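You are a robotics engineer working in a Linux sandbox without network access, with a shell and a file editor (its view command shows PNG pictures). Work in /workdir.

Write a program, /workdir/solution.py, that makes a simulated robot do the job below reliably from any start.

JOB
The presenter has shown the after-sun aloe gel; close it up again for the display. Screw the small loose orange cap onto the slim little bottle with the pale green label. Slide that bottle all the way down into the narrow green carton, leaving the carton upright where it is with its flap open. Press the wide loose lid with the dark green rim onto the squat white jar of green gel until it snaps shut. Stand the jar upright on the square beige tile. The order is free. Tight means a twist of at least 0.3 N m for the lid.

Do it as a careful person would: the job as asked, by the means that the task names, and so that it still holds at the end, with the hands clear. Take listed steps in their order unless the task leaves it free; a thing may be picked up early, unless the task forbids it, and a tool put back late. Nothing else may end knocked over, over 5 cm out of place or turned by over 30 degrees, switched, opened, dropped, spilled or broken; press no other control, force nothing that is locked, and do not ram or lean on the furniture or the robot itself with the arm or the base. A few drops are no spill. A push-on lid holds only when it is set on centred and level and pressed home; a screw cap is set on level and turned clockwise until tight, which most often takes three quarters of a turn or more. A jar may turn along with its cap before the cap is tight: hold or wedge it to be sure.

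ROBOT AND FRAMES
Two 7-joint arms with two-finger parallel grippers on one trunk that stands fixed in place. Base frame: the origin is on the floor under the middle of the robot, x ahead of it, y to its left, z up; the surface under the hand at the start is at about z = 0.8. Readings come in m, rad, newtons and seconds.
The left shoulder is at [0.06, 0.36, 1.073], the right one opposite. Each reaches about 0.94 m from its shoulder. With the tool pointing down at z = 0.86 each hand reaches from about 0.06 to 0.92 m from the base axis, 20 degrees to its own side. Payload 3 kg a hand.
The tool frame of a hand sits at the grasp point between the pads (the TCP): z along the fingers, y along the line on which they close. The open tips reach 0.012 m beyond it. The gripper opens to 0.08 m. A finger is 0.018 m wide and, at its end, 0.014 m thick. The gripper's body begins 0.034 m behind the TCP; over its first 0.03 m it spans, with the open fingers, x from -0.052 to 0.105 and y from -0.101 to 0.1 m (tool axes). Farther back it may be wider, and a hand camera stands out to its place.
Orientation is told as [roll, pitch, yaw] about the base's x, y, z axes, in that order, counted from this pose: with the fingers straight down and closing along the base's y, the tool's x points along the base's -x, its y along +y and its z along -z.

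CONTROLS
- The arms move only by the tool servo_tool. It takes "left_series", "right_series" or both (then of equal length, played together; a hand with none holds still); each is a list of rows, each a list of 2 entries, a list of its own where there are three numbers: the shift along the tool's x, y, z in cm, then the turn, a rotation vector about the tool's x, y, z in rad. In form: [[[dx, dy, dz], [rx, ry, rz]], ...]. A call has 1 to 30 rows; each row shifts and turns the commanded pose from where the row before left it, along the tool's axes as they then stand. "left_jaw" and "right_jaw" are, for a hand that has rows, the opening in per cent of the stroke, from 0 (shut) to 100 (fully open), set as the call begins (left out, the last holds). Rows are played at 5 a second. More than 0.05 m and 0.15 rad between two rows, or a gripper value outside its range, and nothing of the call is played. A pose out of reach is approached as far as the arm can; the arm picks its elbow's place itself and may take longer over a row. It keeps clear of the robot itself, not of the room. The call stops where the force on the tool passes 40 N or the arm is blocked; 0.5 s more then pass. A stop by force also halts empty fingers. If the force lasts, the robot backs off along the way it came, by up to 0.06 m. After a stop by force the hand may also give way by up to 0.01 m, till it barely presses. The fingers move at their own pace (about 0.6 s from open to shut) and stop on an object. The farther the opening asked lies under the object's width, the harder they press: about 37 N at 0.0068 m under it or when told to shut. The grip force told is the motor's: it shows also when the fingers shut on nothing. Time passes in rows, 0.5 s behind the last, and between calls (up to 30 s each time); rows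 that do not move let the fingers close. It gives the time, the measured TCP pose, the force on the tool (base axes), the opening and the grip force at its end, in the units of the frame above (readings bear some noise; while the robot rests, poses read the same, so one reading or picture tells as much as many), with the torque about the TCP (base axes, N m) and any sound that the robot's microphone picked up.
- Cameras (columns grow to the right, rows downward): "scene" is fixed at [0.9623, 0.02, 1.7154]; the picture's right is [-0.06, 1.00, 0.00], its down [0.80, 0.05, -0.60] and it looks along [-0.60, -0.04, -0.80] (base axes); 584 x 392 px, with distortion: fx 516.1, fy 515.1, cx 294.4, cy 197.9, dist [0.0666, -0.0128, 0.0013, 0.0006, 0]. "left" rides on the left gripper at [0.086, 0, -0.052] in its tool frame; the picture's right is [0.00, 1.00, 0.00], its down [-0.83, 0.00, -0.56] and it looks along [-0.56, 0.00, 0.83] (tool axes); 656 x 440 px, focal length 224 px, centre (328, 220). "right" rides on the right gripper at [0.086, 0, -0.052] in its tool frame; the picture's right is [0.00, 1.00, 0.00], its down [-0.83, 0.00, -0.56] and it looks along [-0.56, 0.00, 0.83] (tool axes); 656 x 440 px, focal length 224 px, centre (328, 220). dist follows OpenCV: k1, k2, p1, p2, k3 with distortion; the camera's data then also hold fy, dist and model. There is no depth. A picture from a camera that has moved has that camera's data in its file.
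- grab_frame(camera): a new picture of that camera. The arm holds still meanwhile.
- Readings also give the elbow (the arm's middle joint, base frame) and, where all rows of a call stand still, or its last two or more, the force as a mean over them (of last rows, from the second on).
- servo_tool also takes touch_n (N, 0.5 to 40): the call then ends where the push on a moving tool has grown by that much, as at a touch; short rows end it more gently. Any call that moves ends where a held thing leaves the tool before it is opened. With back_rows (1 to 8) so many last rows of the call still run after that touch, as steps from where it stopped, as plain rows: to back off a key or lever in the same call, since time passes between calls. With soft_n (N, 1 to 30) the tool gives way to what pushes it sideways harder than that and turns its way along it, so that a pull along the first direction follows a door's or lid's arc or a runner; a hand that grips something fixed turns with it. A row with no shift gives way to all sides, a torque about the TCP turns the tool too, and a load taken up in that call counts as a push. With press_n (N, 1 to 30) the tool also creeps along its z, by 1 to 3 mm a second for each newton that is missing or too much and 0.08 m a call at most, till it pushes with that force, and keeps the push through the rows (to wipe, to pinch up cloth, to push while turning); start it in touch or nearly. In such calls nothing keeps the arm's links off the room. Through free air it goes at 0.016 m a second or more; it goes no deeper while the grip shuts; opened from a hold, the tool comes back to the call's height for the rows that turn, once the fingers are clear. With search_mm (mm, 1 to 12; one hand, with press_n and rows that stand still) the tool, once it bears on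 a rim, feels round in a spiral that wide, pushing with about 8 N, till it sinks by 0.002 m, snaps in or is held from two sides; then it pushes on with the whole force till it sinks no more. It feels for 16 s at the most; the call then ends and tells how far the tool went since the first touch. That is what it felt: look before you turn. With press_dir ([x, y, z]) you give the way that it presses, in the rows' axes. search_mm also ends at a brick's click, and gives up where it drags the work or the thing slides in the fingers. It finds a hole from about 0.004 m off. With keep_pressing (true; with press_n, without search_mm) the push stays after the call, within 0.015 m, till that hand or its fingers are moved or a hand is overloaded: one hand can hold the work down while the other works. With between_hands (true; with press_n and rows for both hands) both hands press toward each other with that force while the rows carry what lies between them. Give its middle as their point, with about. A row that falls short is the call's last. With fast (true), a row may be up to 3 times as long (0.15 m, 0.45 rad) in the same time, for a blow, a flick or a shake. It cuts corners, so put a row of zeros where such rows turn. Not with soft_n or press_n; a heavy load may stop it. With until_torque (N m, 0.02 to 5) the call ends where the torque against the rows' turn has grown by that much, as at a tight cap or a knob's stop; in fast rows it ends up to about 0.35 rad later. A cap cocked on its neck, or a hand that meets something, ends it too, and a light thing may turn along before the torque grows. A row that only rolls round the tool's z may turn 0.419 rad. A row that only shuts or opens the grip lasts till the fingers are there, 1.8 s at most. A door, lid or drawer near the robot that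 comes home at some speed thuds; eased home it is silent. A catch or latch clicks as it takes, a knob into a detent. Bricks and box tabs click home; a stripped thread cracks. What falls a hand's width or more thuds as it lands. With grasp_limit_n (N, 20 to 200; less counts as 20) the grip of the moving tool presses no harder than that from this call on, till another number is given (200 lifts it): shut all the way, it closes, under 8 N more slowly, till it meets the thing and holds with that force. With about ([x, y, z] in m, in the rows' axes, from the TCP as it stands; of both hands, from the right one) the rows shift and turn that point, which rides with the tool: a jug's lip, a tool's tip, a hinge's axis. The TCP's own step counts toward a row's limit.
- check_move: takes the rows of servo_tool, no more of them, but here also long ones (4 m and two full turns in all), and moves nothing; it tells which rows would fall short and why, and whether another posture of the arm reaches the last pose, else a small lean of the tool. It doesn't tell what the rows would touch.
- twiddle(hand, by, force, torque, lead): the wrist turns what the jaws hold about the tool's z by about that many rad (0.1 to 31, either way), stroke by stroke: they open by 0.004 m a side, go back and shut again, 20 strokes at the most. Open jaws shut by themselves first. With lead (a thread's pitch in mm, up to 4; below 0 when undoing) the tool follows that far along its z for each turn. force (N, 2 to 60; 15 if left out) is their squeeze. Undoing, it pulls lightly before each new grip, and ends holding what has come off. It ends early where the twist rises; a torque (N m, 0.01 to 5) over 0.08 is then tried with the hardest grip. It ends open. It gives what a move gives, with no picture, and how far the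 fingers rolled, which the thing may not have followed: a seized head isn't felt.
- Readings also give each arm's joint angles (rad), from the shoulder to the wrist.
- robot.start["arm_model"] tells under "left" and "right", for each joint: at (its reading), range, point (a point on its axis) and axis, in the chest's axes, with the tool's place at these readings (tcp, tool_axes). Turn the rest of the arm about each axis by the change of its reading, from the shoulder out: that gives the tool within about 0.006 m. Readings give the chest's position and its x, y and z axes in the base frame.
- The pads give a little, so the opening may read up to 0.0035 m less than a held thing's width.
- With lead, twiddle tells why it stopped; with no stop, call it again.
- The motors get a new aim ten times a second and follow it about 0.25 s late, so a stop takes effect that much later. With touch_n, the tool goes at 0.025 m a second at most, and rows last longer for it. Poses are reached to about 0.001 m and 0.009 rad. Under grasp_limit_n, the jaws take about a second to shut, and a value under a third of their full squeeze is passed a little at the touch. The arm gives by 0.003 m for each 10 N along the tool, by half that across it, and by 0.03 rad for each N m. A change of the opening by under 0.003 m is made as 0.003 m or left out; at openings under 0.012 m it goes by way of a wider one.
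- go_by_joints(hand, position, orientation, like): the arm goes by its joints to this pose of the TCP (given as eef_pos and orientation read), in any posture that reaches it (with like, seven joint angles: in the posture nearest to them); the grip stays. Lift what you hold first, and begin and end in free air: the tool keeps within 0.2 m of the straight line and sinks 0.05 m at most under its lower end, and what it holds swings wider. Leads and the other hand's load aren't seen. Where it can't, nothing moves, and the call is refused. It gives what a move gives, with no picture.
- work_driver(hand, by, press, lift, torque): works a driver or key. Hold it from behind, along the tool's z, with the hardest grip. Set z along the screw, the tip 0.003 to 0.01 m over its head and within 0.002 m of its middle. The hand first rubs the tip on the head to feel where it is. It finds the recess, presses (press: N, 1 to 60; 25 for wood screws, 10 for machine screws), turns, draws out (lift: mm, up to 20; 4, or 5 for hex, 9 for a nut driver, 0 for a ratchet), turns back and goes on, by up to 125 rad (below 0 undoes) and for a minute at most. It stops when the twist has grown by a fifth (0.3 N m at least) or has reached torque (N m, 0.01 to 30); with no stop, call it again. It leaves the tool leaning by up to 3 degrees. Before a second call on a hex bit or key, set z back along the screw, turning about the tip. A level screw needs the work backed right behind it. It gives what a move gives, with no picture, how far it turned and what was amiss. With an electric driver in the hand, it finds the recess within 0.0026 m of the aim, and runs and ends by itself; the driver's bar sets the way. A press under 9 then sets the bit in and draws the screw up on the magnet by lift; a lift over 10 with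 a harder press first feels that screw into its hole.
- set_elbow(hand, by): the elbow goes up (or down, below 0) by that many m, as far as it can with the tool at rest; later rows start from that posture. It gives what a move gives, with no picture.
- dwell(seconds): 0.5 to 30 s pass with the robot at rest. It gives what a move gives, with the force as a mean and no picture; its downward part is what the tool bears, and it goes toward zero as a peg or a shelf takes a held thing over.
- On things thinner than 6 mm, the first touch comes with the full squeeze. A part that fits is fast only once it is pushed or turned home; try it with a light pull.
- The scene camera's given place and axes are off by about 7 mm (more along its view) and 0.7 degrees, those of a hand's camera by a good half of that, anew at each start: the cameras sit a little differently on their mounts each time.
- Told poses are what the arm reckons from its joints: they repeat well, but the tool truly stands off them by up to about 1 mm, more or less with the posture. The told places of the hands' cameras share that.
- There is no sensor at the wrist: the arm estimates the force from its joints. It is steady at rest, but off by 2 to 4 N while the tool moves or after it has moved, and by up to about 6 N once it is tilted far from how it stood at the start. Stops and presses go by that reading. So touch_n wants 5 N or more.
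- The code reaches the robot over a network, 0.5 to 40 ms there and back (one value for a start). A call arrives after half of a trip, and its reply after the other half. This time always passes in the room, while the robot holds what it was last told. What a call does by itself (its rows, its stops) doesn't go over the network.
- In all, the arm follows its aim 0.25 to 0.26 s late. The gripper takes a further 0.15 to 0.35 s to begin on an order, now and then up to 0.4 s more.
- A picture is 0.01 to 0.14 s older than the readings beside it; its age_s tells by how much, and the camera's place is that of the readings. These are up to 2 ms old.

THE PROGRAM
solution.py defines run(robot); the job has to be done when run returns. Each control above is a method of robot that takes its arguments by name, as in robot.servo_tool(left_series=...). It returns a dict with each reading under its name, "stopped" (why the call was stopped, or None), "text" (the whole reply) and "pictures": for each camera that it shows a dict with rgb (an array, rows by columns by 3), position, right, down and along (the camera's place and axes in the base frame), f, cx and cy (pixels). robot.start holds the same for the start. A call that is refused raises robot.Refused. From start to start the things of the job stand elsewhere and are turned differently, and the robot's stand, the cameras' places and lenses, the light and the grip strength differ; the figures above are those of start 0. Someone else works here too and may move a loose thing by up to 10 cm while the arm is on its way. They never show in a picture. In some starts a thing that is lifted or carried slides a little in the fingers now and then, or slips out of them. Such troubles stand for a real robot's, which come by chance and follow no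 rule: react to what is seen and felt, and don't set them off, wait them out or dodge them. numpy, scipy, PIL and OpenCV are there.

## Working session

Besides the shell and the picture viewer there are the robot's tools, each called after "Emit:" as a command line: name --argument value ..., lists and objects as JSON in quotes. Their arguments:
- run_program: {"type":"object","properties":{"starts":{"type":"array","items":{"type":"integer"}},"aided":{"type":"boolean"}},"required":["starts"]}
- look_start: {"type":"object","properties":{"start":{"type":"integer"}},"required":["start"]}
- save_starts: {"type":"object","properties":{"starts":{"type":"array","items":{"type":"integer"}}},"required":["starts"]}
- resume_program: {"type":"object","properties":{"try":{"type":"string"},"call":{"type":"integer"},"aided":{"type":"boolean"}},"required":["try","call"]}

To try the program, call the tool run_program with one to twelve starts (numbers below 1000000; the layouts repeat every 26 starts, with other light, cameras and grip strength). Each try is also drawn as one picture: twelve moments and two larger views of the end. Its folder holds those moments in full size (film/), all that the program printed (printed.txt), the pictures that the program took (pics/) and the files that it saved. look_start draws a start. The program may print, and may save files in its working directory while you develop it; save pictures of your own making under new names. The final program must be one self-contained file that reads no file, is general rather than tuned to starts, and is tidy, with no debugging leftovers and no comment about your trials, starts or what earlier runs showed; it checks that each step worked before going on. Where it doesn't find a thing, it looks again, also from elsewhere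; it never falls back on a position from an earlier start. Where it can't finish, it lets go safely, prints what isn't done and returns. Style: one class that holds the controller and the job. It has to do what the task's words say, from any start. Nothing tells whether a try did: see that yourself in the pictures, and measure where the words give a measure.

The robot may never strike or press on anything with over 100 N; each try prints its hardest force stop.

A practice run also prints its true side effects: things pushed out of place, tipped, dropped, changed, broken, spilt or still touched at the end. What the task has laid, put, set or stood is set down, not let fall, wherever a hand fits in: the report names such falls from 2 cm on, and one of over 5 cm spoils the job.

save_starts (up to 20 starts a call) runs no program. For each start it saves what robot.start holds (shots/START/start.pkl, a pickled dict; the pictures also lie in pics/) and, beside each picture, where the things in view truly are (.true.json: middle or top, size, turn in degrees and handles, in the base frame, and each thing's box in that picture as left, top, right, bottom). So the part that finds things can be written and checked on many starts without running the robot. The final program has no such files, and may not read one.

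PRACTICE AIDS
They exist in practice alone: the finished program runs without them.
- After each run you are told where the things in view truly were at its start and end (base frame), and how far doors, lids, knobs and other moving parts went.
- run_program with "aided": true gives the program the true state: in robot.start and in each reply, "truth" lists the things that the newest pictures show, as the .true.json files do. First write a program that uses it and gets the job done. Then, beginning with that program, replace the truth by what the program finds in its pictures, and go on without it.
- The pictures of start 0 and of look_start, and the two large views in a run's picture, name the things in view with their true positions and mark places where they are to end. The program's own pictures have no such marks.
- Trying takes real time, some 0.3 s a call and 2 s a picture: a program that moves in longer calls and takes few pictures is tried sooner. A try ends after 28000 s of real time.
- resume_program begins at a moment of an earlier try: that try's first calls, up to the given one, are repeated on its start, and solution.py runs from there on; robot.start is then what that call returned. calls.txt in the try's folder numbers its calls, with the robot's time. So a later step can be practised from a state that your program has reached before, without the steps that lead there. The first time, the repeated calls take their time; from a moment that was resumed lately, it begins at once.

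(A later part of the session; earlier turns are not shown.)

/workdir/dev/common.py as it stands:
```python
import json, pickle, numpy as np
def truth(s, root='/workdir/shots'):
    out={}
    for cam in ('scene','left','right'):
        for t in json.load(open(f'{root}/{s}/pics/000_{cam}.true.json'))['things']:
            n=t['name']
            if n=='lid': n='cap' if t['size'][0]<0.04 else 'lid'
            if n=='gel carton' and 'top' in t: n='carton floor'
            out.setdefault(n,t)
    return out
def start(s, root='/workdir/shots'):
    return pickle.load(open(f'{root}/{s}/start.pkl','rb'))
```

View /workdir/dev/v/sc0.png

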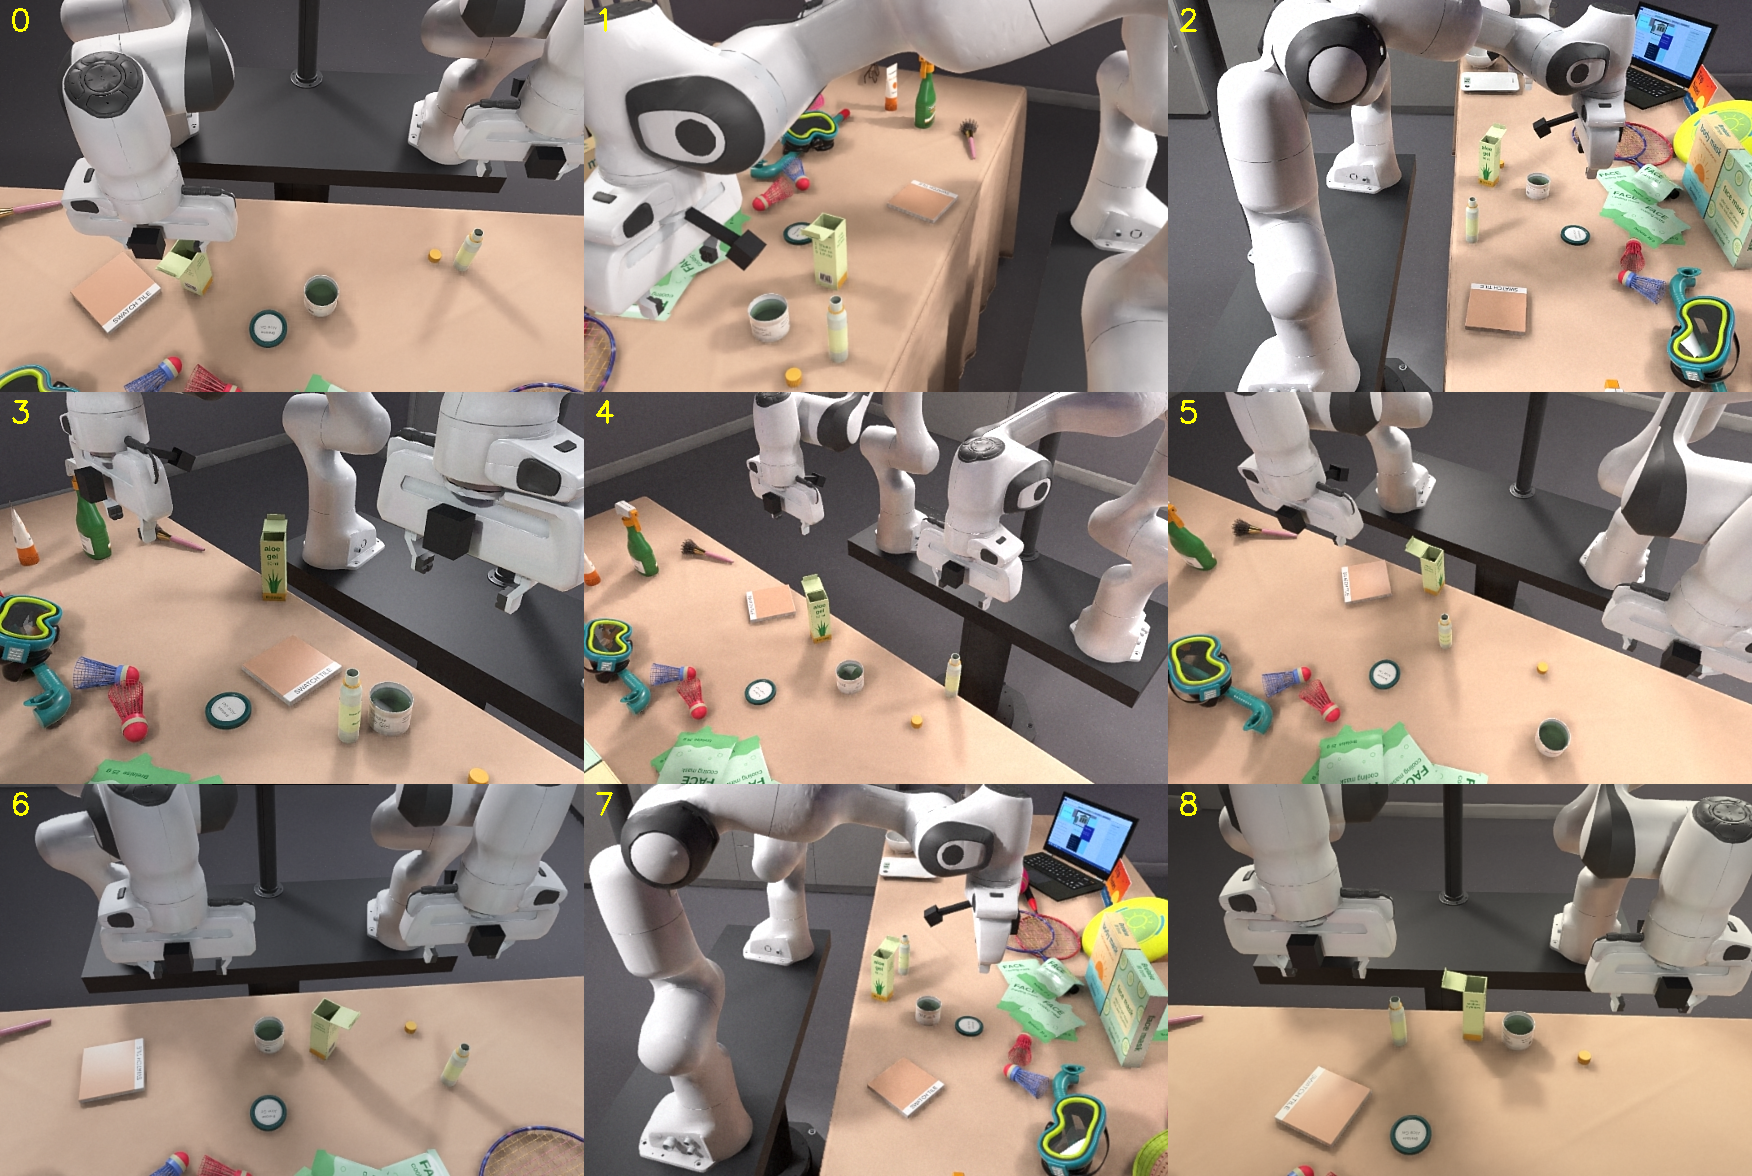

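View /workdir/dev/v/sc1.png

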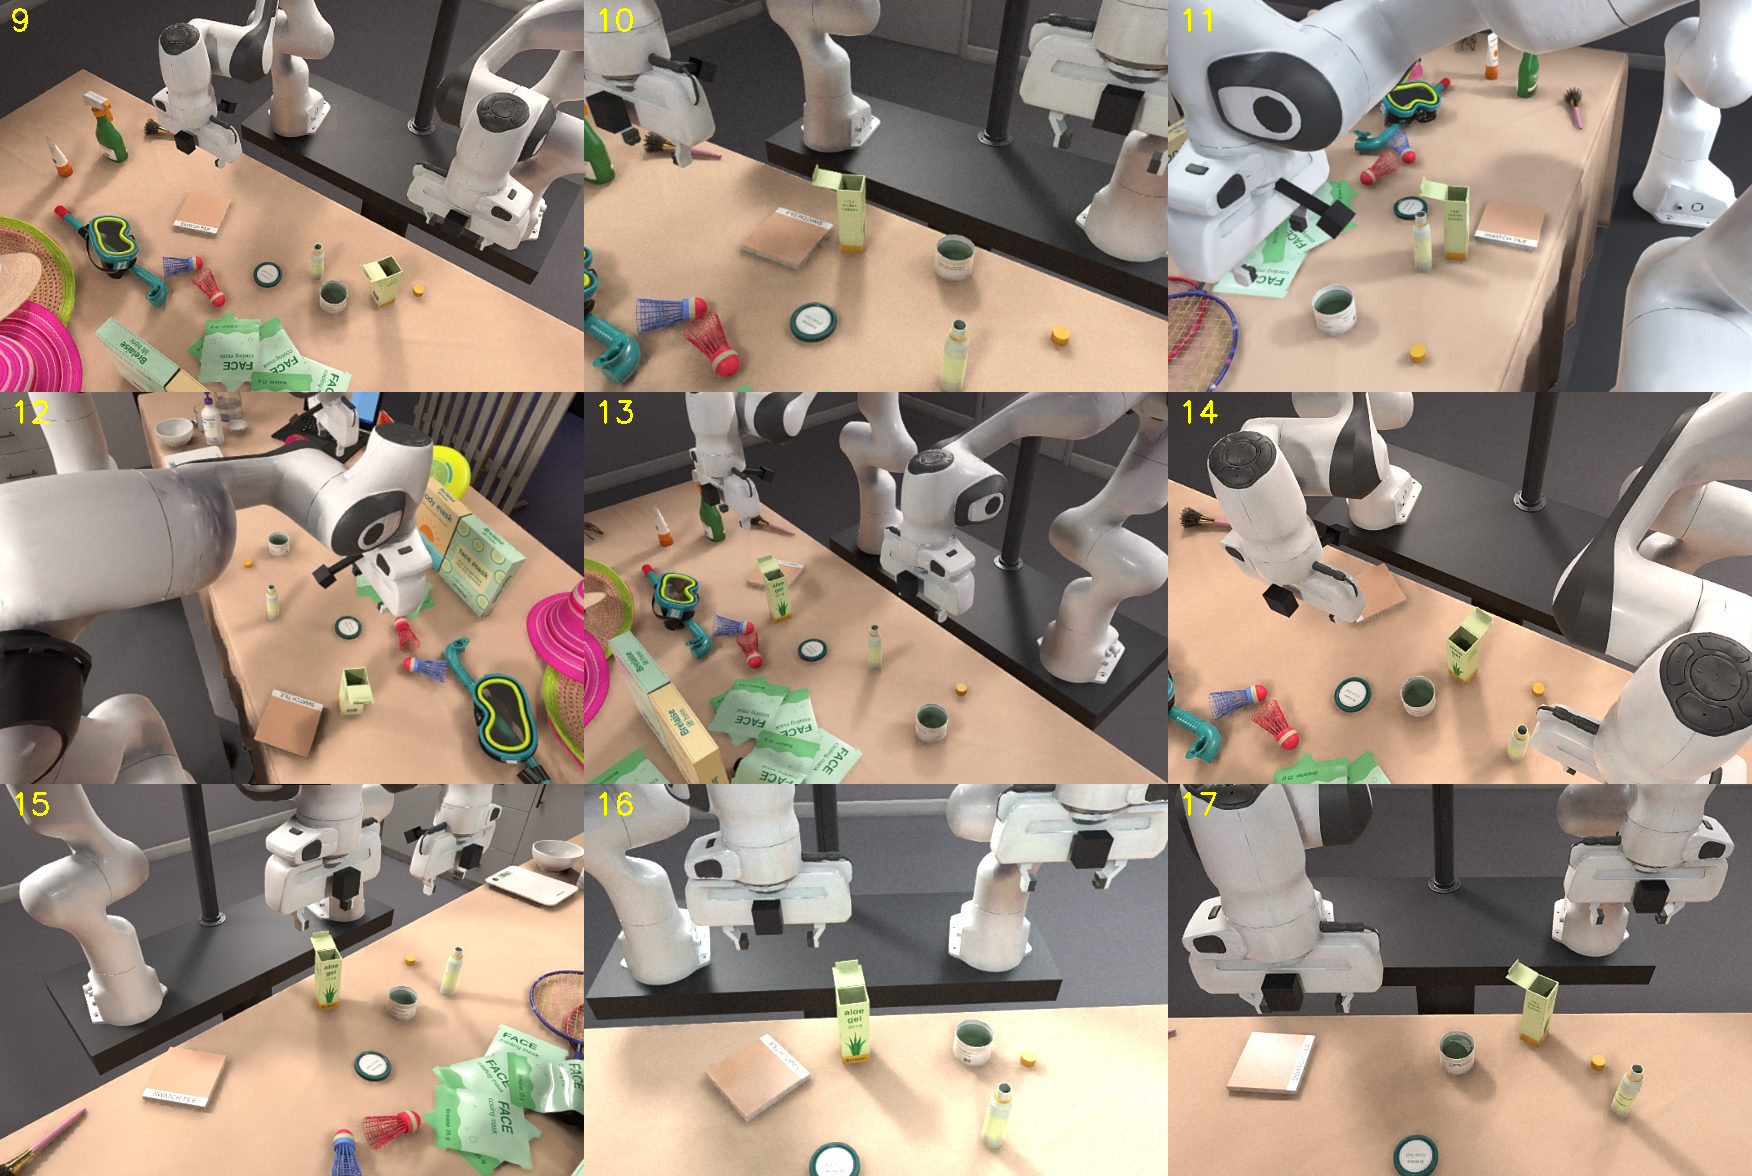

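View /workdir/dev/v/sc2.png

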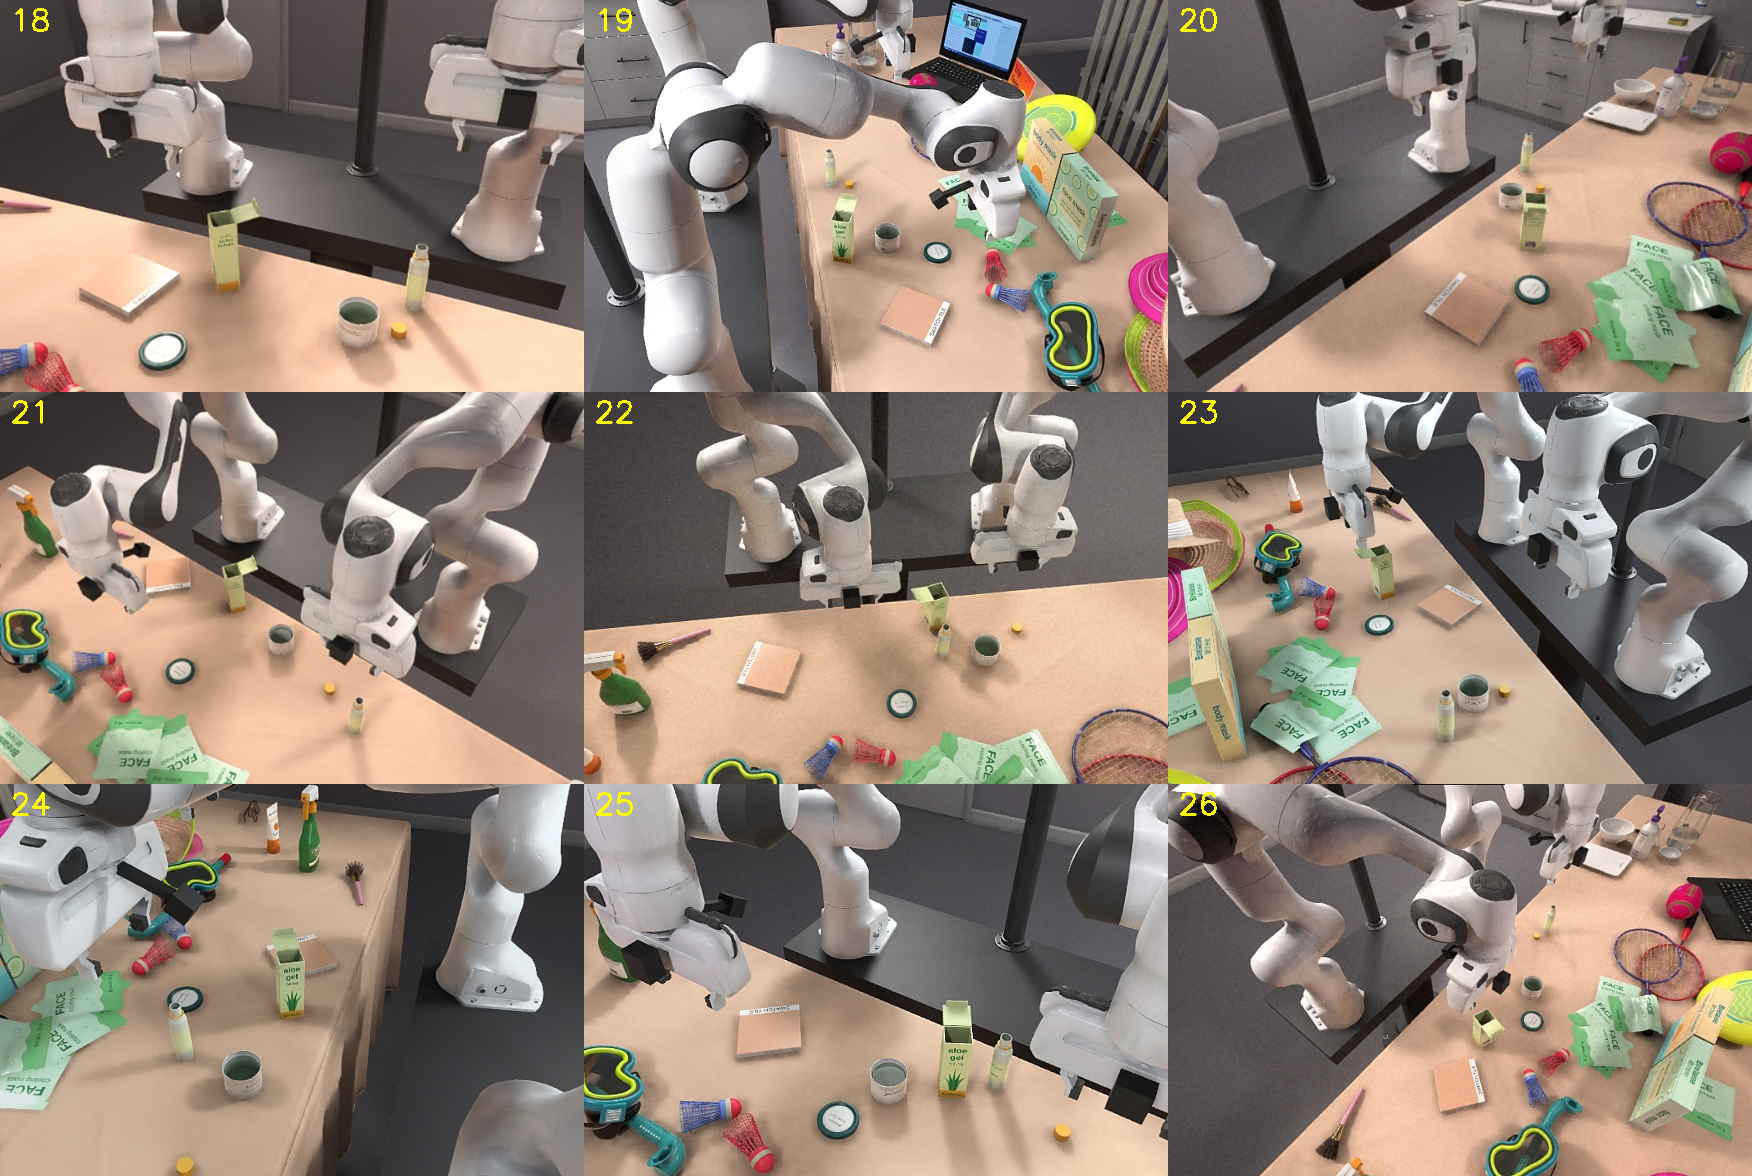

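```bash
cd /workdir/dev && python3 -c "
from common import *
import cv2
ims=[]
for s,c in [(2,'left'),(6,'right'),(16,'left'),(16,'right'),(17,'right'),(24,'right')]:
    im=start(s)['pictures'][c]['rgb'][:,:,::-1].copy()
    cv2.putText(im,str(s)+c,(10,30),0,1,(0,0,255),2)
    ims.append(im)
cv2.imwrite(f'v/h.png',np.vstack([np.hstack(ims[i*3:i*3+3]) for i in range(2)]))
for s in range(0,40,3):
    st=start(s)
    print(s,[(c,p['f'],p['cx'],p['cy'],p['rgb'].shape,p.get('dist')) for c,p in st['pictures'].items()])
"

```

```text
0 [('scene', 516.1, 294.4, 197.9, (392, 584, 3), array([ 0.0666, -0.0128,  0.0013,  0.0006,  0.    ])), ('right', 224.5, 328.0, 220.0, (440, 656, 3), None), ('left', 224.5, 328.0, 220.0, (440, 656, 3), None)]
3 [('scene', 523.1, 294.4, 197.9, (392, 584, 3), array([ 0.0666, -0.0128,  0.0013,  0.0006,  0.    ])), ('right', 224.5, 328.0, 220.0, (440, 656, 3), None), ('left', 224.5, 328.0, 220.0, (440, 656, 3), None)]
6 [('scene', 463.9, 294.4, 197.9, (392, 584, 3), array([ 0.0666, -0.0128,  0.0013,  0.0006,  0.    ])), ('right', 224.5, 328.0, 220.0, (440, 656, 3), None), ('left', 224.5, 328.0, 220.0, (440, 656, 3), None)]
9 [('scene', 523.1, 294.4, 197.9, (392, 584, 3), array([ 0.0666, -0.0128,  0.0013,  0.0006,  0.    ])), ('right', 224.5, 328.0, 220.0, (440, 656, 3), None), ('left', 224.5, 328.0, 220.0, (440, 656, 3), None)]
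12 [('scene', 393.1, 294.4, 197.9, (392, 584, 3), array([ 0.0666, -0.0128,  0.0013,  0.0006,  0.    ])), ('right', 224.5, 328.0, 220.0, (440, 656, 3), None), ('left', 224.5, 328.0, 220.0, (440, 656, 3), None)]
15 [('scene', 438.2, 294.4, 197.9, (392, 584, 3), array([ 0.0666, -0.0128,  0.0013,  0.0006,  0.    ])), ('right', 224.5, 328.0, 220.0, (440, 656, 3), None), ('left', 224.5, 328.0, 220.0, (440, 656, 3), None)]
18 [('scene', 523.1, 294.4, 197.9, (392, 584, 3), array([ 0.0666, -0.0128,  0.0013,  0.0006,  0.    ])), ('right', 224.5, 328.0, 220.0, (440, 656, 3), None), ('left', 224.5, 328.0, 220.0, (440, 656, 3), None)]
21 [('scene', 523.1, 294.4, 197.9, (392, 584, 3), array([ 0.0666, -0.0128,  0.0013,  0.0006,  0.    ])), ('right', 224.5, 328.0, 220.0, (440, 656, 3), None), ('left', 224.5, 328.0, 220.0, (440, 656, 3), None)]
24 [('scene', 491.1, 294.4, 197.9, (392, 584, 3), array([ 0.0666, -0.0128,  0.0013,  0.0006,  0.    ])), ('right', 224.5, 328.0, 220.0, (440, 656, 3), None), ('left', 224.5, 328.0, 220.0, (440, 656, 3), None)]
27 [('scene', 443.8, 294.4, 197.9, (392, 584, 3), array([ 0.0666, -0.0128,  0.0013,  0.0006,  0.    ])), ('right', 224.5, 328.0, 220.0, (440, 656, 3), None), ('left', 224.5, 328.0, 220.0, (440, 656, 3), None)]
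30 [('scene', 498.0, 294.4, 197.9, (392, 584, 3), array([ 0.0666, -0.0128,  0.0013,  0.0006,  0.    ])), ('right', 224.5, 328.0, 220.0, (440, 656, 3), None), ('left', 224.5, 328.0, 220.0, (440, 656, 3), None)]
33 [('scene', 478.8, 294.4, 197.9, (392, 584, 3), array([ 0.0666, -0.0128,  0.0013,  0.0006,  0.    ])), ('right', 224.5, 328.0, 220.0, (440, 656, 3), None), ('left', 224.5, 328.0, 220.0, (440, 656, 3), None)]
36 [('scene', 514.2, 294.4, 197.9, (392, 584, 3), array([ 0.0666, -0.0128,  0.0013,  0.0006,  0.    ])), ('right', 224.5, 328.0, 220.0, (440, 656, 3), None), ('left', 224.5, 328.0, 220.0, (440, 656, 3), None)]
39 [('scene', 407.3, 294.4, 197.9, (392, 584, 3), array([ 0.0666, -0.0128,  0.0013,  0.0006,  0.    ])), ('right', 224.5, 328.0, 220.0, (440, 656, 3), None), ('left', 224.5, 328.0, 220.0, (440, 656, 3), None)]
```

View /workdir/dev/v/h.png

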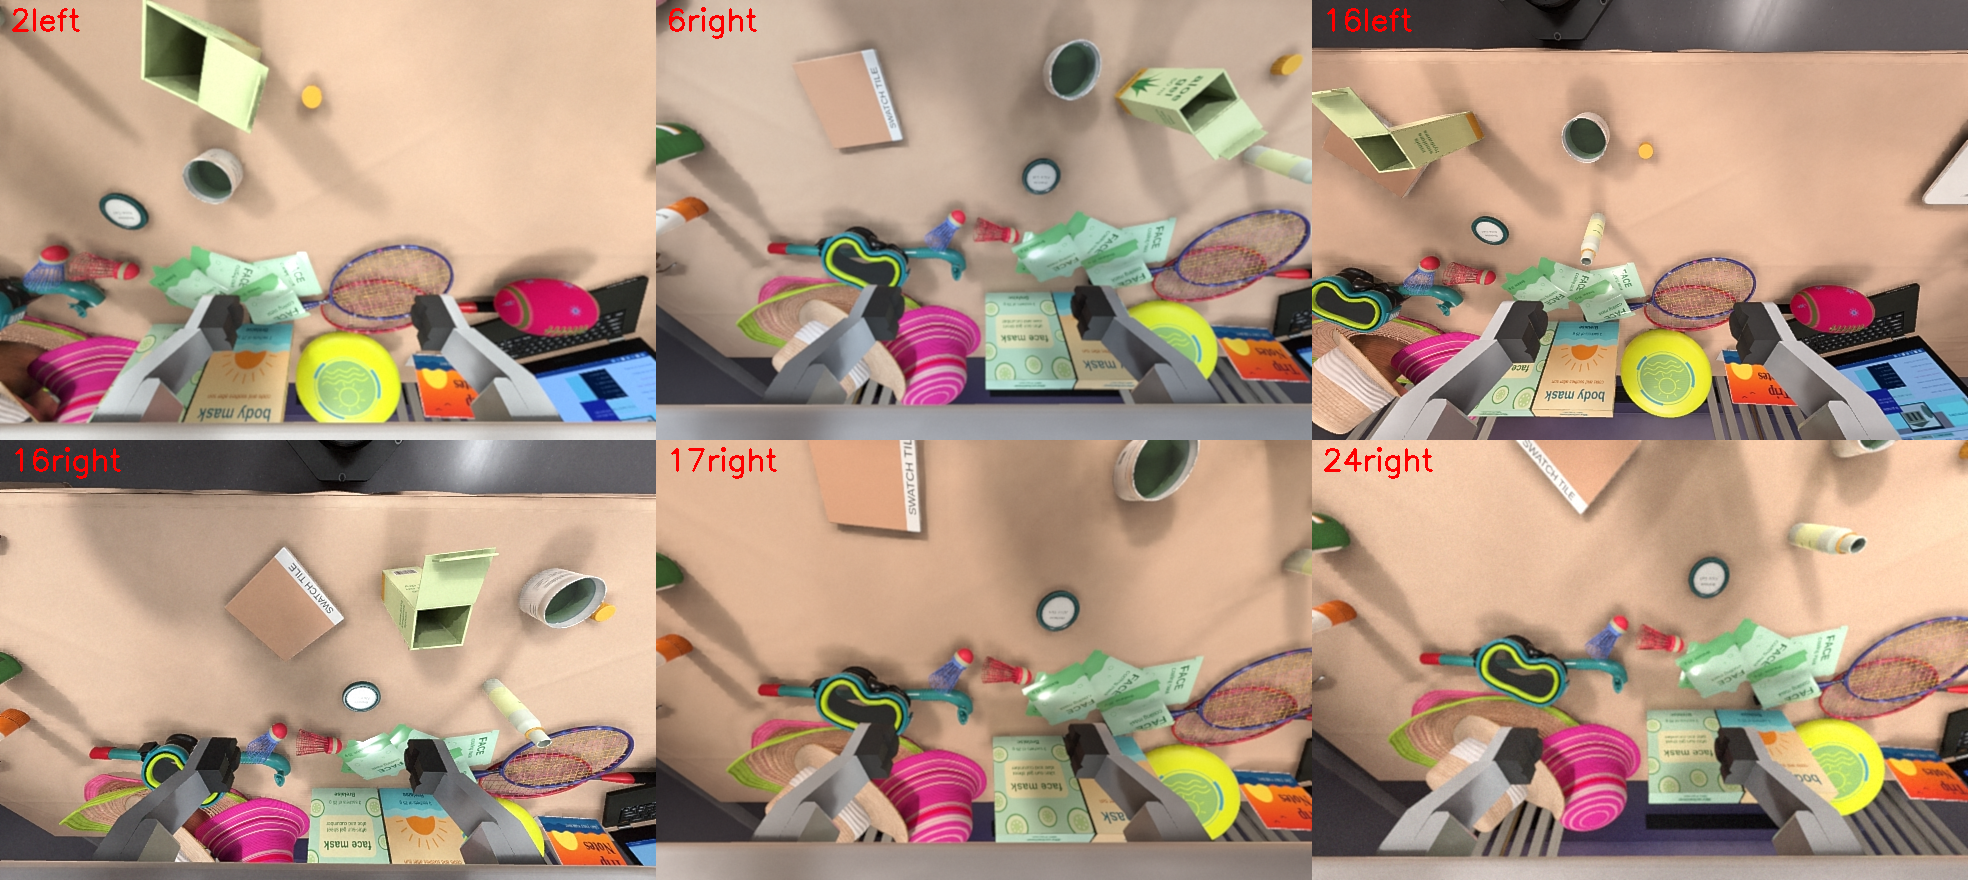

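```bash
cd /workdir && cat > dev/base.py <<'EOF'
import numpy as np, cv2, pickle, time
from scipy.spatial.transform import Rotation as Rot
DOWN=np.diag([-1.,1.,-1.])
def rot(rpy): return Rot.from_euler('xyz',rpy).as_matrix()@DOWN
def ori(yaw=0,pitch=0,roll=0): return rot([roll,pitch,yaw])
def rpy(R): return Rot.from_matrix(R@DOWN).as_euler('xyz')
class Dev:
    def __init__(s,robot):
        s.r=robot; s.st=robot.start; s.log=[]; s.truth={}; s.upd(robot.start)
    def upd(s,rep):
        s.st=rep
        for t in rep.get('truth',[]) or []:
            n=t['name']
            if n=='lid': n='cap' if t['size'][0]<0.04 else 'lid'
            if n=='gel carton' and 'top' in t: n='carton floor'
            s.truth[n]=t
        return rep
    def pose(s,h): return np.array(s.st[h+'_eef_pos']),rot(s.st[h+'_orientation'])
    def rows(s,p0,R0,p1,R1,step=0.04,ang=0.13):
        rv=Rot.from_matrix(R0.T@R1).as_rotvec()
        n=int(max(1,np.ceil(np.linalg.norm(p1-p0)/step),np.ceil(np.linalg.norm(rv)/ang)))
        d=Rot.from_rotvec(rv/n).as_matrix(); R=R0; out=[]
        for i in range(n):
            out.append([(R.T@(p1-p0)/n*100).tolist(),(rv/n).tolist()]); R=R@d
        return out
    def move(s,h,p,R=None,jaw=None,step=0.04,ang=0.13,show=True,**kw):
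        p0,R0=s.pose(h); R=R0 if R is None else R; p=np.array(p,float)
        rows=s.rows(p0,R0,p,R,step,ang)
        for i in range(0,len(rows),30):
            a={h+'_series':rows[i:i+30]}
            if jaw is not None: a[h+'_jaw']=jaw
            t=time.time(); rep=s.upd(s.r.servo_tool(**a,**kw)); t=time.time()-t
            if rep['stopped']: break
        p1,R1=s.pose(h)
        if show: print(h,'move',np.round(p,4),'err',np.round((p1-p)*1000,1),'ang',np.round(Rot.from_matrix(R1@R.T).as_rotvec(),4),'F',rep[h+'_ft_force'],'T',rep[h+'_torque'],'open',rep[h+'_opening'],'stop',rep['stopped'],'t',rep['time'],'q',rep[h+'_joint angles'])
        return rep
    def jaw(s,h,pc,**kw):
        rep=s.upd(s.r.servo_tool(**{h+'_series':[[[0,0,0],[0,0,0]]],h+'_jaw':pc},**kw))
        print(h,'jaw',pc,rep[h+'_opening'],rep[h+'_gripper_force'],rep[h+'_ft_force'],rep['stopped'],rep['time']); return rep
    def snap(s,cam,tag):
        rep=s.upd(s.r.grab_frame(camera=cam))
        s.log.append(dict(tag=tag,cam=cam,pic=dict(rep['pictures'][cam]),st={k:v for k,v in rep.items() if k!='pictures'}))
        return rep
    def save(s): pickle.dump(s.log,open('log.pkl','wb'))
EOF
cat dev/base.py > solution.py && cat >> solution.py <<'EOF'
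def run(robot):
    d=Dev(robot); T=d.truth
    print([m for m in dir(robot) if not m.startswith('_')])
    rep=d.move('left',[0.40,0.2,1.2],ori(0,0.3)); print(rep['text']); print(list(rep.keys()),type(rep['pictures']),list(rep['pictures']))
    rep=d.snap('left','sv'); print(rep['text'])
    d.move('right',[0.40,-0.2,1.2],ori(0,0.3)); d.snap('right','sv')
    b=np.array(T['aloe gel bottle']['centre']); j=np.array(T['aloe gel jar']['centre']); c=np.array(T['cap']['centre'])
    d.move('left',[b[0],b[1],1.0],ori()); d.snap('left','bottle')
    d.move('left',[b[0]+0.04,b[1],0.96],ori()); d.snap('left','bottle')
    d.move('left',[b[0],b[1],0.945],ori()); d.snap('left','bottle')
    d.move('left',[b[0]-0.07,b[1],0.97],ori()); d.snap('left','bottle')
    d.move('left',[b[0]-0.07,b[1],0.97],ori(0,-0.5)); d.snap('left','bottle')
    d.move('left',[0.4,0.3,1.15],ori())
    k=np.array(T['gel carton']['centre']); l=np.array(T['lid']['centre']); t=np.array(T['swatch tile']['centre'])
    d.move('right',[k[0],k[1],1.05],ori()); d.snap('right','carton')
    d.move('right',[k[0]+0.086,k[1],1.02],ori()); d.snap('right','carton')
    d.move('right',[l[0]+0.03,l[1],1.0],ori()); d.snap('right','lid')
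    d.move('right',[l[0]+0.03,l[1]+0.02,0.90],ori()); d.snap('right','lid')
    d.move('right',[j[0]+0.03,j[1],0.92],ori()); d.snap('right','jar')
    d.move('right',[j[0],j[1],0.89],ori()); d.snap('right','jar')
    d.move('right',[j[0],j[1],1.15],ori())
    # each hand seen from the other
    d.move('right',[0.5,-0.12,1.2],ori())
    d.move('left',[0.5,0.2,1.2],ori())
    d.move('left',[0.5,0.2,1.25],ori(-np.pi/2,0))
    d.move('left',[0.5,0.10,1.3],ori(-np.pi/2,-0.9)); d.snap('left','hand')
    d.move('right',[0.5,-0.12,1.2],ori(np.pi/2)); d.snap('left','hand')
    d.move('right',[0.5,-0.12,1.2],ori(np.pi/4)); d.snap('left','hand');d.snap('scene','hand')
    print(robot.check_move(right_series=[[[0,0,-5],[0,0,2.5]]])['text'])
    print(robot.check_move(right_series=[[[-60,0,-5],[0,0,0]]]))
    d.save()
EOF
```

```text
(no output)
```

Emit:
run_program --starts '[0]' --aided true

```text
start 0: the program crashed; ended at 1 s after 2 calls; force stops 0; side effects: none; picture: runs/003_start0/film.png
truly, at the start (base frame, m): aloe gel bottle middle [0.443, 0.331, 0.861], turned -92.0 degrees; gel carton top [0.515, -0.185, 0.802], turned -111.0 degrees; aloe gel jar middle [0.54, 0.054, 0.825], turned -62.0 degrees; swatch tile middle [0.542, -0.335, 0.806], turned 140.0 degrees; gel carton tuck flap middle [0.569, -0.206, 0.95], turned to 19.5 degrees (shut 0.0, open 80.0); gel carton lid middle [0.552, -0.2, 0.94], turned to 170.0 degrees (shut 0.0, open 170.0); gel carton middle [0.515, -0.185, 0.868], turned -111.0 degrees; blue shuttlecock middle [0.705, -0.218, 0.821], turned 25.0 degrees; pink shuttlecock middle [0.718, -0.116, 0.821], turned -41.0 degrees; lid middle [0.6, -0.04, 0.805], turned -90.0 degrees; lid middle [0.43, 0.28, 0.808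], turned -90.0 degrees; diving mask middle [0.767, -0.386, 0.85], turned -90.0 degrees; face mask box lid middle [0.954, -0.055, 1.005], turned to -0.0 degrees (shut 0.0, open 170.0); face mask sachet middle [0.798, 0.01, 0.807]; snorkel middle [0.786, -0.396, 0.824], turned -90.0 degrees; face mask sachet middle [0.8, 0.01, 0.802]
truly, at the end (base frame, m): aloe gel bottle middle [0.443, 0.331, 0.861], turned -92.0 degrees; gel carton top [0.515, -0.185, 0.802], turned -111.0 degrees; aloe gel jar middle [0.54, 0.054, 0.825], turned -62.0 degrees; swatch tile middle [0.542, -0.335, 0.806], turned 140.0 degrees; gel carton tuck flap middle [0.569, -0.206, 0.95], turned to 19.5 degrees (shut 0.0, open 80.0); gel carton lid middle [0.552, -0.2, 0.94], turned to 170.0 degrees (shut 0.0, open 170.0); gel carton middle [0.515, -0.185, 0.868], turned -111.0 degrees; blue shuttlecock middle [0.705, -0.218, 0.821], turned 25.0 degrees; pink shuttlecock middle [0.718, -0.116, 0.821], turned -41.0 degrees; lid middle [0.6, -0.04, 0.805], turned -90.0 degrees; diving mask middle [0.767, -0.386, 0.85], turned -90.0 degrees; face mask box lid middle [0.954, -0.055, 1.005], turned to -0.0 degrees (shut 0.0, open 170.0); lid middle [0.43, 0.28, 0.808], turned -90.0 degrees; face mask sachet middle [0.798, 0.01, 0.807]; snorkel middle [0.786, -0.396, 0.824], turned -90.0 degrees; face mask sachet middle [0.8, 0.01, 0.802]
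truly, parts that move: gel carton tuck flap turns from 0 (shut) to 80 (open) degrees: 19.5 at the start, 19.5 to 19.5 on the way, 19.5 at the end; gel carton lid turns from 0 (shut) to 170 (open) degrees: 170 at the start, 170 to 170 on the way, 170 at the end; face mask box lid turns from 0 (shut) to 170 (open) degrees: -0 at the start, -0 to -0 on the way, -0 at the end
['Refused', 'start']
left move [0.4 0.2 1.2] err [-0.4  0.7  0.1] ang [-0.     0.    -0.004] F [0.9, 0.6, -1.1] T [-0.02, 0.17, 0.08] open 0.08 stop None t 1.4 q [0.143, -0.401, 0.19, 2.108, 0.166, 1.716, 0.304]
time: 1.4
left_eef_pos: [0.3996, 0.2007, 1.2001]
left_orientation: [0.0, 0.3, -0.004]
left_ft_force: [0.9, 0.6, -1.1]
left_torque: [-0.02, 0.17, 0.08]
left_opening: 0.08
left_gripper_force: 0.2
left_joint angles: [0.143, -0.401, 0.19, 2.108, 0.166, 1.716, 0.304]
left_elbow: [0.0089, 0.3511, 1.395]
right_eef_pos: [0.6106, -0.1682, 1.1142]
right_orientation: [0.0, 0.0, 0.0]
right_ft_force: [-1.1, 0.6, 0.5]
right_torque: [-0.15, -0.13, -0.07]
right_opening: 0.08
right_gripper_force: 0.1
right_joint angles: [0.255, 0.079, 0.084, 1.859, -0.007, 1.204, 0.34]
right_elbow: [0.1609, -0.3269, 1.382]
left joints allow a turn about the tool's z of: [4.189, -2.967]
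chest position: [0.0, 0.0003, 1.073]
chest axes: [[1.0, 0.0, -0.0001], [0.0, 1.0, -0.0003], [0.0001, 0.0003, 1.0]]
['stopped', 'text', 'time', 'left_eef_pos', 'left_orientation', 'left_ft_force', 'left_torque', 'left_opening', 'left_gripper_force', 'left_joint angles', 'left_elbow', 'right_eef_pos', 'right_orientation', 'right_ft_force', 'right_torque', 'right_opening', 'right_gripper_force', 'right_joint angles', 'right_elbow', "left joints allow a turn about the tool's z of", 'chest position', 'chest axes', 'truth', 'pictures'] <class 'dict'> []
taken
Traceback (most recent call last):
  File "solution.py", line 50, in run
    d.move('right',[0.40,-0.2,1.2],ori(0,0.3)); d.snap('right','sv')
    ~~~~~~^^^^^^^^^^^^^^^^^^^^^^^^^^^^^^^^^^^^
  File "solution.py", line 27, in move
    p0,R0=s.pose(h); R=R0 if R is None else R; p=np.array(p,float)
          ~~~~~~^^^
  File "solution.py", line 18, in pose
    def pose(s,h): return np.array(s.st[h+'_eef_pos']),rot(s.st[h+'_orientation'])
                                   ~~~~^^^^^^^^^^^^^^
KeyError: 'right_eef_pos'
```

```bash
cd /workdir && python3 - <<'EOF'
import re
s=open('solution.py').read()
main=s[s.index('def run(robot)'):]
b=open('dev/base.py').read()
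b=b.replace("s.r=robot; s.st=robot.start;","s.r=robot; s.st={}; s.f=open('out.txt','w');").replace("        s.st=rep\n","        s.st={**s.st,**rep}\n").replace("for k,v in rep.items() if k!='pictures'","for k,v in s.st.items() if k!='pictures'")
b=b.replace("print(h,","s.p(h,").replace("    def pose(s,h)","    def p(s,*a): print(*a,file=s.f,flush=True)\n    def pose(s,h)")
open('dev/base.py','w').write(b)
main=main.replace("print(rep['text']); print(list(rep.keys()),type(rep['pictures']),list(rep['pictures']))","").replace("print(rep['text'])","d.p(list(rep))").replace("print(","d.p(")
open('solution.py','w').write(b+main)
EOF
```

```text
(no output)
```

Emit:
run_program --starts '[0]' --aided true

```text
start 0: the program ran to its end; ended at 34 s after 40 calls; force stops 0; side effects: none; picture: runs/004_start0/film.png
truly, at the start (base frame, m): aloe gel bottle middle [0.443, 0.331, 0.861], turned -92.0 degrees; gel carton top [0.515, -0.185, 0.802], turned -111.0 degrees; aloe gel jar middle [0.54, 0.054, 0.825], turned -62.0 degrees; swatch tile middle [0.542, -0.335, 0.806], turned 140.0 degrees; gel carton tuck flap middle [0.569, -0.206, 0.95], turned to 19.5 degrees (shut 0.0, open 80.0); gel carton lid middle [0.552, -0.2, 0.94], turned to 170.0 degrees (shut 0.0, open 170.0); gel carton middle [0.515, -0.185, 0.868], turned -111.0 degrees; blue shuttlecock middle [0.705, -0.218, 0.821], turned 25.0 degrees; pink shuttlecock middle [0.718, -0.116, 0.821], turned -41.0 degrees; lid middle [0.6, -0.04, 0.805], turned -90.0 degrees; lid middle [0.43, 0.28, 0.808], turned -90.0 degrees; diving mask middle [0.767, -0.386, 0.85], turned -90.0 degrees; face mask box lid middle [0.954, -0.055, 1.005], turned to -0.0 degrees (shut 0.0, open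 170.0); face mask sachet middle [0.798, 0.01, 0.807]; snorkel middle [0.786, -0.396, 0.824], turned -90.0 degrees; face mask sachet middle [0.8, 0.01, 0.802]
truly, at the end (base frame, m): aloe gel bottle middle [0.443, 0.331, 0.861], turned -92.0 degrees; aloe gel jar middle [0.54, 0.054, 0.825], turned -62.0 degrees; swatch tile middle [0.542, -0.335, 0.806], turned 140.0 degrees; gel carton tuck flap middle [0.569, -0.206, 0.95], turned to 19.5 degrees (shut 0.0, open 80.0); gel carton lid middle [0.552, -0.2, 0.94], turned to 170.0 degrees (shut 0.0, open 170.0); gel carton middle [0.515, -0.185, 0.868], turned -111.0 degrees; lid middle [0.6, -0.04, 0.805], turned -90.0 degrees; blue shuttlecock middle [0.705, -0.218, 0.821], turned 25.0 degrees; pink shuttlecock middle [0.718, -0.116, 0.821], turned -41.0 degrees
truly, parts that move: gel carton tuck flap turns from 0 (shut) to 80 (open) degrees: 19.5 at the start, 19.5 to 19.5 on the way, 19.5 at the end; gel carton lid turns from 0 (shut) to 170 (open) degrees: 170 at the start, 170 to 170 on the way, 170 at the end; face mask box lid turns from 0 (shut) to 170 (open) degrees: -0 at the start, -0 to -0 on the way, -0 at the end; water mist bottle trigger turns from 0 (shut) to 20 (open) degrees: -0 at the start, -0 to -0 on the way, -0 at the end; body mask box lid turns from 0 (shut) to 170 (open) degrees: -0 at the start, -0 to -0 on the way, -0 at the end
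```

```bash
cd /workdir/runs/004_start0 && ls . pics | head -40; cut -c1-330 out.txt; cd /workdir/dev; cat > mont.py <<'EOF'
import cv2, numpy as np
def mont(ims,cols,path,labels=None,scale=1):
    h=max(i.shape[0] for i in ims); w=max(i.shape[1] for i in ims); out=[]
    for k,i in enumerate(ims):
        if i.ndim==2: i=np.dstack([i]*3)
        o=np.zeros((h,w,3),np.uint8); o[:i.shape[0],:i.shape[1]]=np.clip(i[:,:,::-1],0,255)
        if scale!=1: o=cv2.resize(o,None,fx=scale,fy=scale,interpolation=cv2.INTER_AREA if scale<1 else cv2.INTER_CUBIC)
        cv2.putText(o,str(labels[k] if labels else k),(4,16),0,0.5,(0,0,255),1); out.append(o)
    while len(out)%cols: out.append(out[0]*0)
    cv2.imwrite(path,np.vstack([np.hstack(out[i:i+cols]) for i in range(0,len(out),cols)]))
EOF
python3 -c "
import pickle; from mont import *
L=pickle.load(open('/workdir/runs/004_start0/log.pkl','rb'))
mont([l['pic']['rgb'] for l in L[:9]],3,'v/a.png'); mont([l['pic']['rgb'] for l in L[9:]],3,'v/b.png')
"
```

```text
.:
calls.txt
film
film.png
log.pkl
out.txt
pics
printed.txt
solution.py

pics:
000_left.json
000_left.png
000_right.json
000_right.png
000_scene.json
000_scene.png
002_left.json
002_left.png
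004_right.json
004_right.png
007_left.json
007_left.png
009_left.json
009_left.png
011_left.json
011_left.png
013_left.json
013_left.png
015_left.json
015_left.png
019_right.json
019_right.png
021_right.json
021_right.png
023_right.json
023_right.png
026_right.json
026_right.png
028_right.json
['Refused', 'start']
left move [0.4 0.2 1.2] err [-0.4  0.7  0.1] ang [-0.     0.    -0.004] F [0.9, 0.6, -1.1] T [-0.02, 0.17, 0.08] open 0.08 stop None t 1.4 q [0.143, -0.401, 0.19, 2.108, 0.166, 1.716, 0.304]
['stopped', 'text', 'taken', 'truth', 'pictures']
right move [ 0.4 -0.2  1.2] err [-0.1 -0.6  0. ] ang [ 0.0029 -0.008  -0.0029] F [0.7, 0.2, -0.2] T [-0.1, 0.16, 0.0] open 0.08 stop None t 3.1 q [0.271, -0.401, 0.086, 2.117, 0.136, 1.698, 0.346]
left move [0.443 0.331 1.   ] err [-0.2  0.6  0.7] ang [0.001 0.    0.002] F [0.2, -0.6, 0.1] T [0.12, 0.07, 0.06] open 0.08 stop None t 5.0 q [0.024, -0.405, 0.051, 2.686, 0.024, 0.859, 0.056]
left move [0.483 0.331 0.96 ] err [0.5 0.2 0.6] ang [0.003 0.    0.002] F [-0.4, -1.8, 0.4] T [0.08, 0.06, -0.04] open 0.08 stop None t 6.0 q [0.016, -0.195, 0.056, 2.609, 0.01, 0.728, 0.063]
left move [0.443 0.331 0.945] err [-0.4  0.5 -0.8] ang [ 0.004 -0.003  0.002] F [-0.3, 0.1, -0.7] T [0.05, -0.02, 0.09] open 0.08 stop None t 6.9 q [0.021, -0.284, 0.058, 2.752, 0.021, 0.67, 0.063]
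left move [0.373 0.331 0.97 ] err [ 0.  -0.3  0.2] ang [-0.005 -0.005  0.004] F [0.4, -0.9, -0.6] T [0.1, 0.05, -0.1] open 0.08 stop None t 7.8 q [0.045, -0.604, 0.052, 2.929, 0.049, 0.81, 0.058]
left move [0.373 0.331 0.97 ] err [3.  0.1 1.4] ang [ 0.0002  0.135  -0.003 ] F [-1.8, -0.8, -0.8] T [0.05, -0.29, -0.05] open 0.08 stop None t 9.9 q [-0.881, -1.712, 1.269, 3.03, 1.539, 1.482, -0.766]
left move [0.4  0.3  1.15] err [-0.5 -0.2 -0.4] ang [0.005 0.    0.002] F [0.8, -0.6, -0.2] T [0.1, 0.01, -0.01] open 0.08 stop None t 11.4 q [-1.157, -1.26, 0.822, 2.419, 0.789, 1.77, -0.639]
right move [ 0.515 -0.185  1.05 ] err [-0.9  0.1 -0.4] ang [-0.002  0.011  0.002] F [0.1, -1.0, 0.4] T [-0.02, 0.12, 0.1] open 0.08 stop None t 12.9 q [0.241, -0.152, 0.122, 2.299, 0.024, 1.004, 0.347]
right move [ 0.601 -0.185  1.02 ] err [1.  0.5 0.9] ang [-0.002 -0.004  0.002] F [-0.8, -1.0, -0.6] T [0.09, -0.02, -0.14] open 0.08 stop None t 14.1 q [0.215, 0.115, 0.101, 2.059, -0.016, 0.965, 0.323]
right move [ 0.63 -0.04  1.  ] err [ 0.2 -0.4 -0.1] ang [ 0.002 -0.002  0.   ] F [-0.5, -1.3, 0.7] T [0.05, -0.06, -0.1] open 0.08 stop None t 15.4 q [0.36, 0.387, 0.171, 1.733, -0.075, 1.026, 0.557]
right move [ 0.63 -0.02  0.9 ] err [-0.5  0.1  0.7] ang [ 0.003 -0.002  0.   ] F [-1.4, -0.3, 0.5] T [0.04, -0.03, -0.03] open 0.08 stop None t 16.5 q [0.394, 0.546, 0.161, 1.758, -0.108, 0.843, 0.604]
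right move [0.57  0.054 0.92 ] err [ 0.6 -0.8 -0.8] ang [-0.005 -0.003 -0.002] F [0.4, -0.5, -0.2] T [-0.02, 0.13, -0.18] open 0.08 stop None t 17.7 q [0.515, 0.503, 0.187, 1.778, -0.127, 0.873, 0.763]
right move [0.54  0.054 0.89 ] err [-0.3  0.3  0.7] ang [ 0.005  0.005 -0.002] F [0.6, 0.9, 0.1] T [-0.15, 0.18, 0.05] open 0.08 stop None t 18.6 q [0.527, 0.489, 0.197, 1.888, -0.12, 0.777, 0.791]
right move [0.54  0.054 1.15 ] err [ 0.1  0.6 -0.7] ang [-0.002  0.003  0.   ] F [0.2, -1.1, -0.5] T [0.01, 0.04, -0.09] open 0.08 stop None t 20.5 q [0.511, 0.243, 0.23, 1.557, -0.056, 1.353, 0.747]
right move [ 0.5  -0.12  1.2 ] err [-0.3  0.4  0. ] ang [ 0.003 -0.002  0.002] F [-0.3, 1.0, 1.0] T [-0.14, 0.13, -0.28] open 0.08 stop None t 22.0 q [0.368, -0.195, 0.117, 1.958, 0.026, 1.375, 0.476]
left move [0.5 0.2 1.2] err [-0.1  0.1  0.4] ang [ 0.003 -0.001 -0.004] F [0.0, -0.2, -1.6] T [-0.07, 0.02, -0.03] open 0.08 stop None t 23.4 q [-1.323, -1.096, 1.004, 1.972, 0.888, 1.833, -0.393]
left move [0.5  0.2  1.25] err [-0.3  0.5 -0.2] ang [-0.005   0.001  -0.0022] F [-0.6, -0.1, -1.1] T [0.0, -0.09, -0.06] open 0.08 stop None t 26.5 q [-1.098, -0.74, 0.981, 1.876, 0.606, 1.709, -1.744]
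left move [0.5 0.1 1.3] err [ 0.3 -0.1  0.4] ang [ 0.001  -0.0031  0.0037] F [-0.9, 0.0, -0.5] T [-0.12, 0.17, 0.03] open 0.08 stop None t 28.4 q [-0.862, -0.569, 0.805, 2.014, 1.29, 1.67, -1.686]
right move [ 0.5  -0.12  1.2 ] err [ 0.8 -0.5 -0.3] ang [-0.005  -0.004   0.0052] F [-1.1, -0.2, -0.8] T [0.09, -0.21, 0.03] open 0.08 stop None t 31.5 q [0.476, -0.192, 0.021, 1.955, -0.002, 1.379, -1.079]
right move [ 0.5  -0.12  1.2 ] err [-0.3  0.2 -0.7] ang [ 0.0014 -0.0014 -0.0074] F [0.2, 0.4, 0.5] T [-0.06, -0.03, -0.02] open 0.08 stop None t 33.5 q [0.41, -0.195, 0.082, 1.958, 0.017, 1.375, -0.293]
every row is in reach
{'stopped': None, 'text': 'right hand would fall short: row 1 (row 1: the arm is stretched; short by 0.381 m and 0.0 rad; no clear posture reaches the last pose from here)', 'right hand would fall short': 'row 1 (row 1: the arm is stretched; short by 0.381 m and 0.0 rad; no clear posture reaches the last pose from here)', 'truth
```

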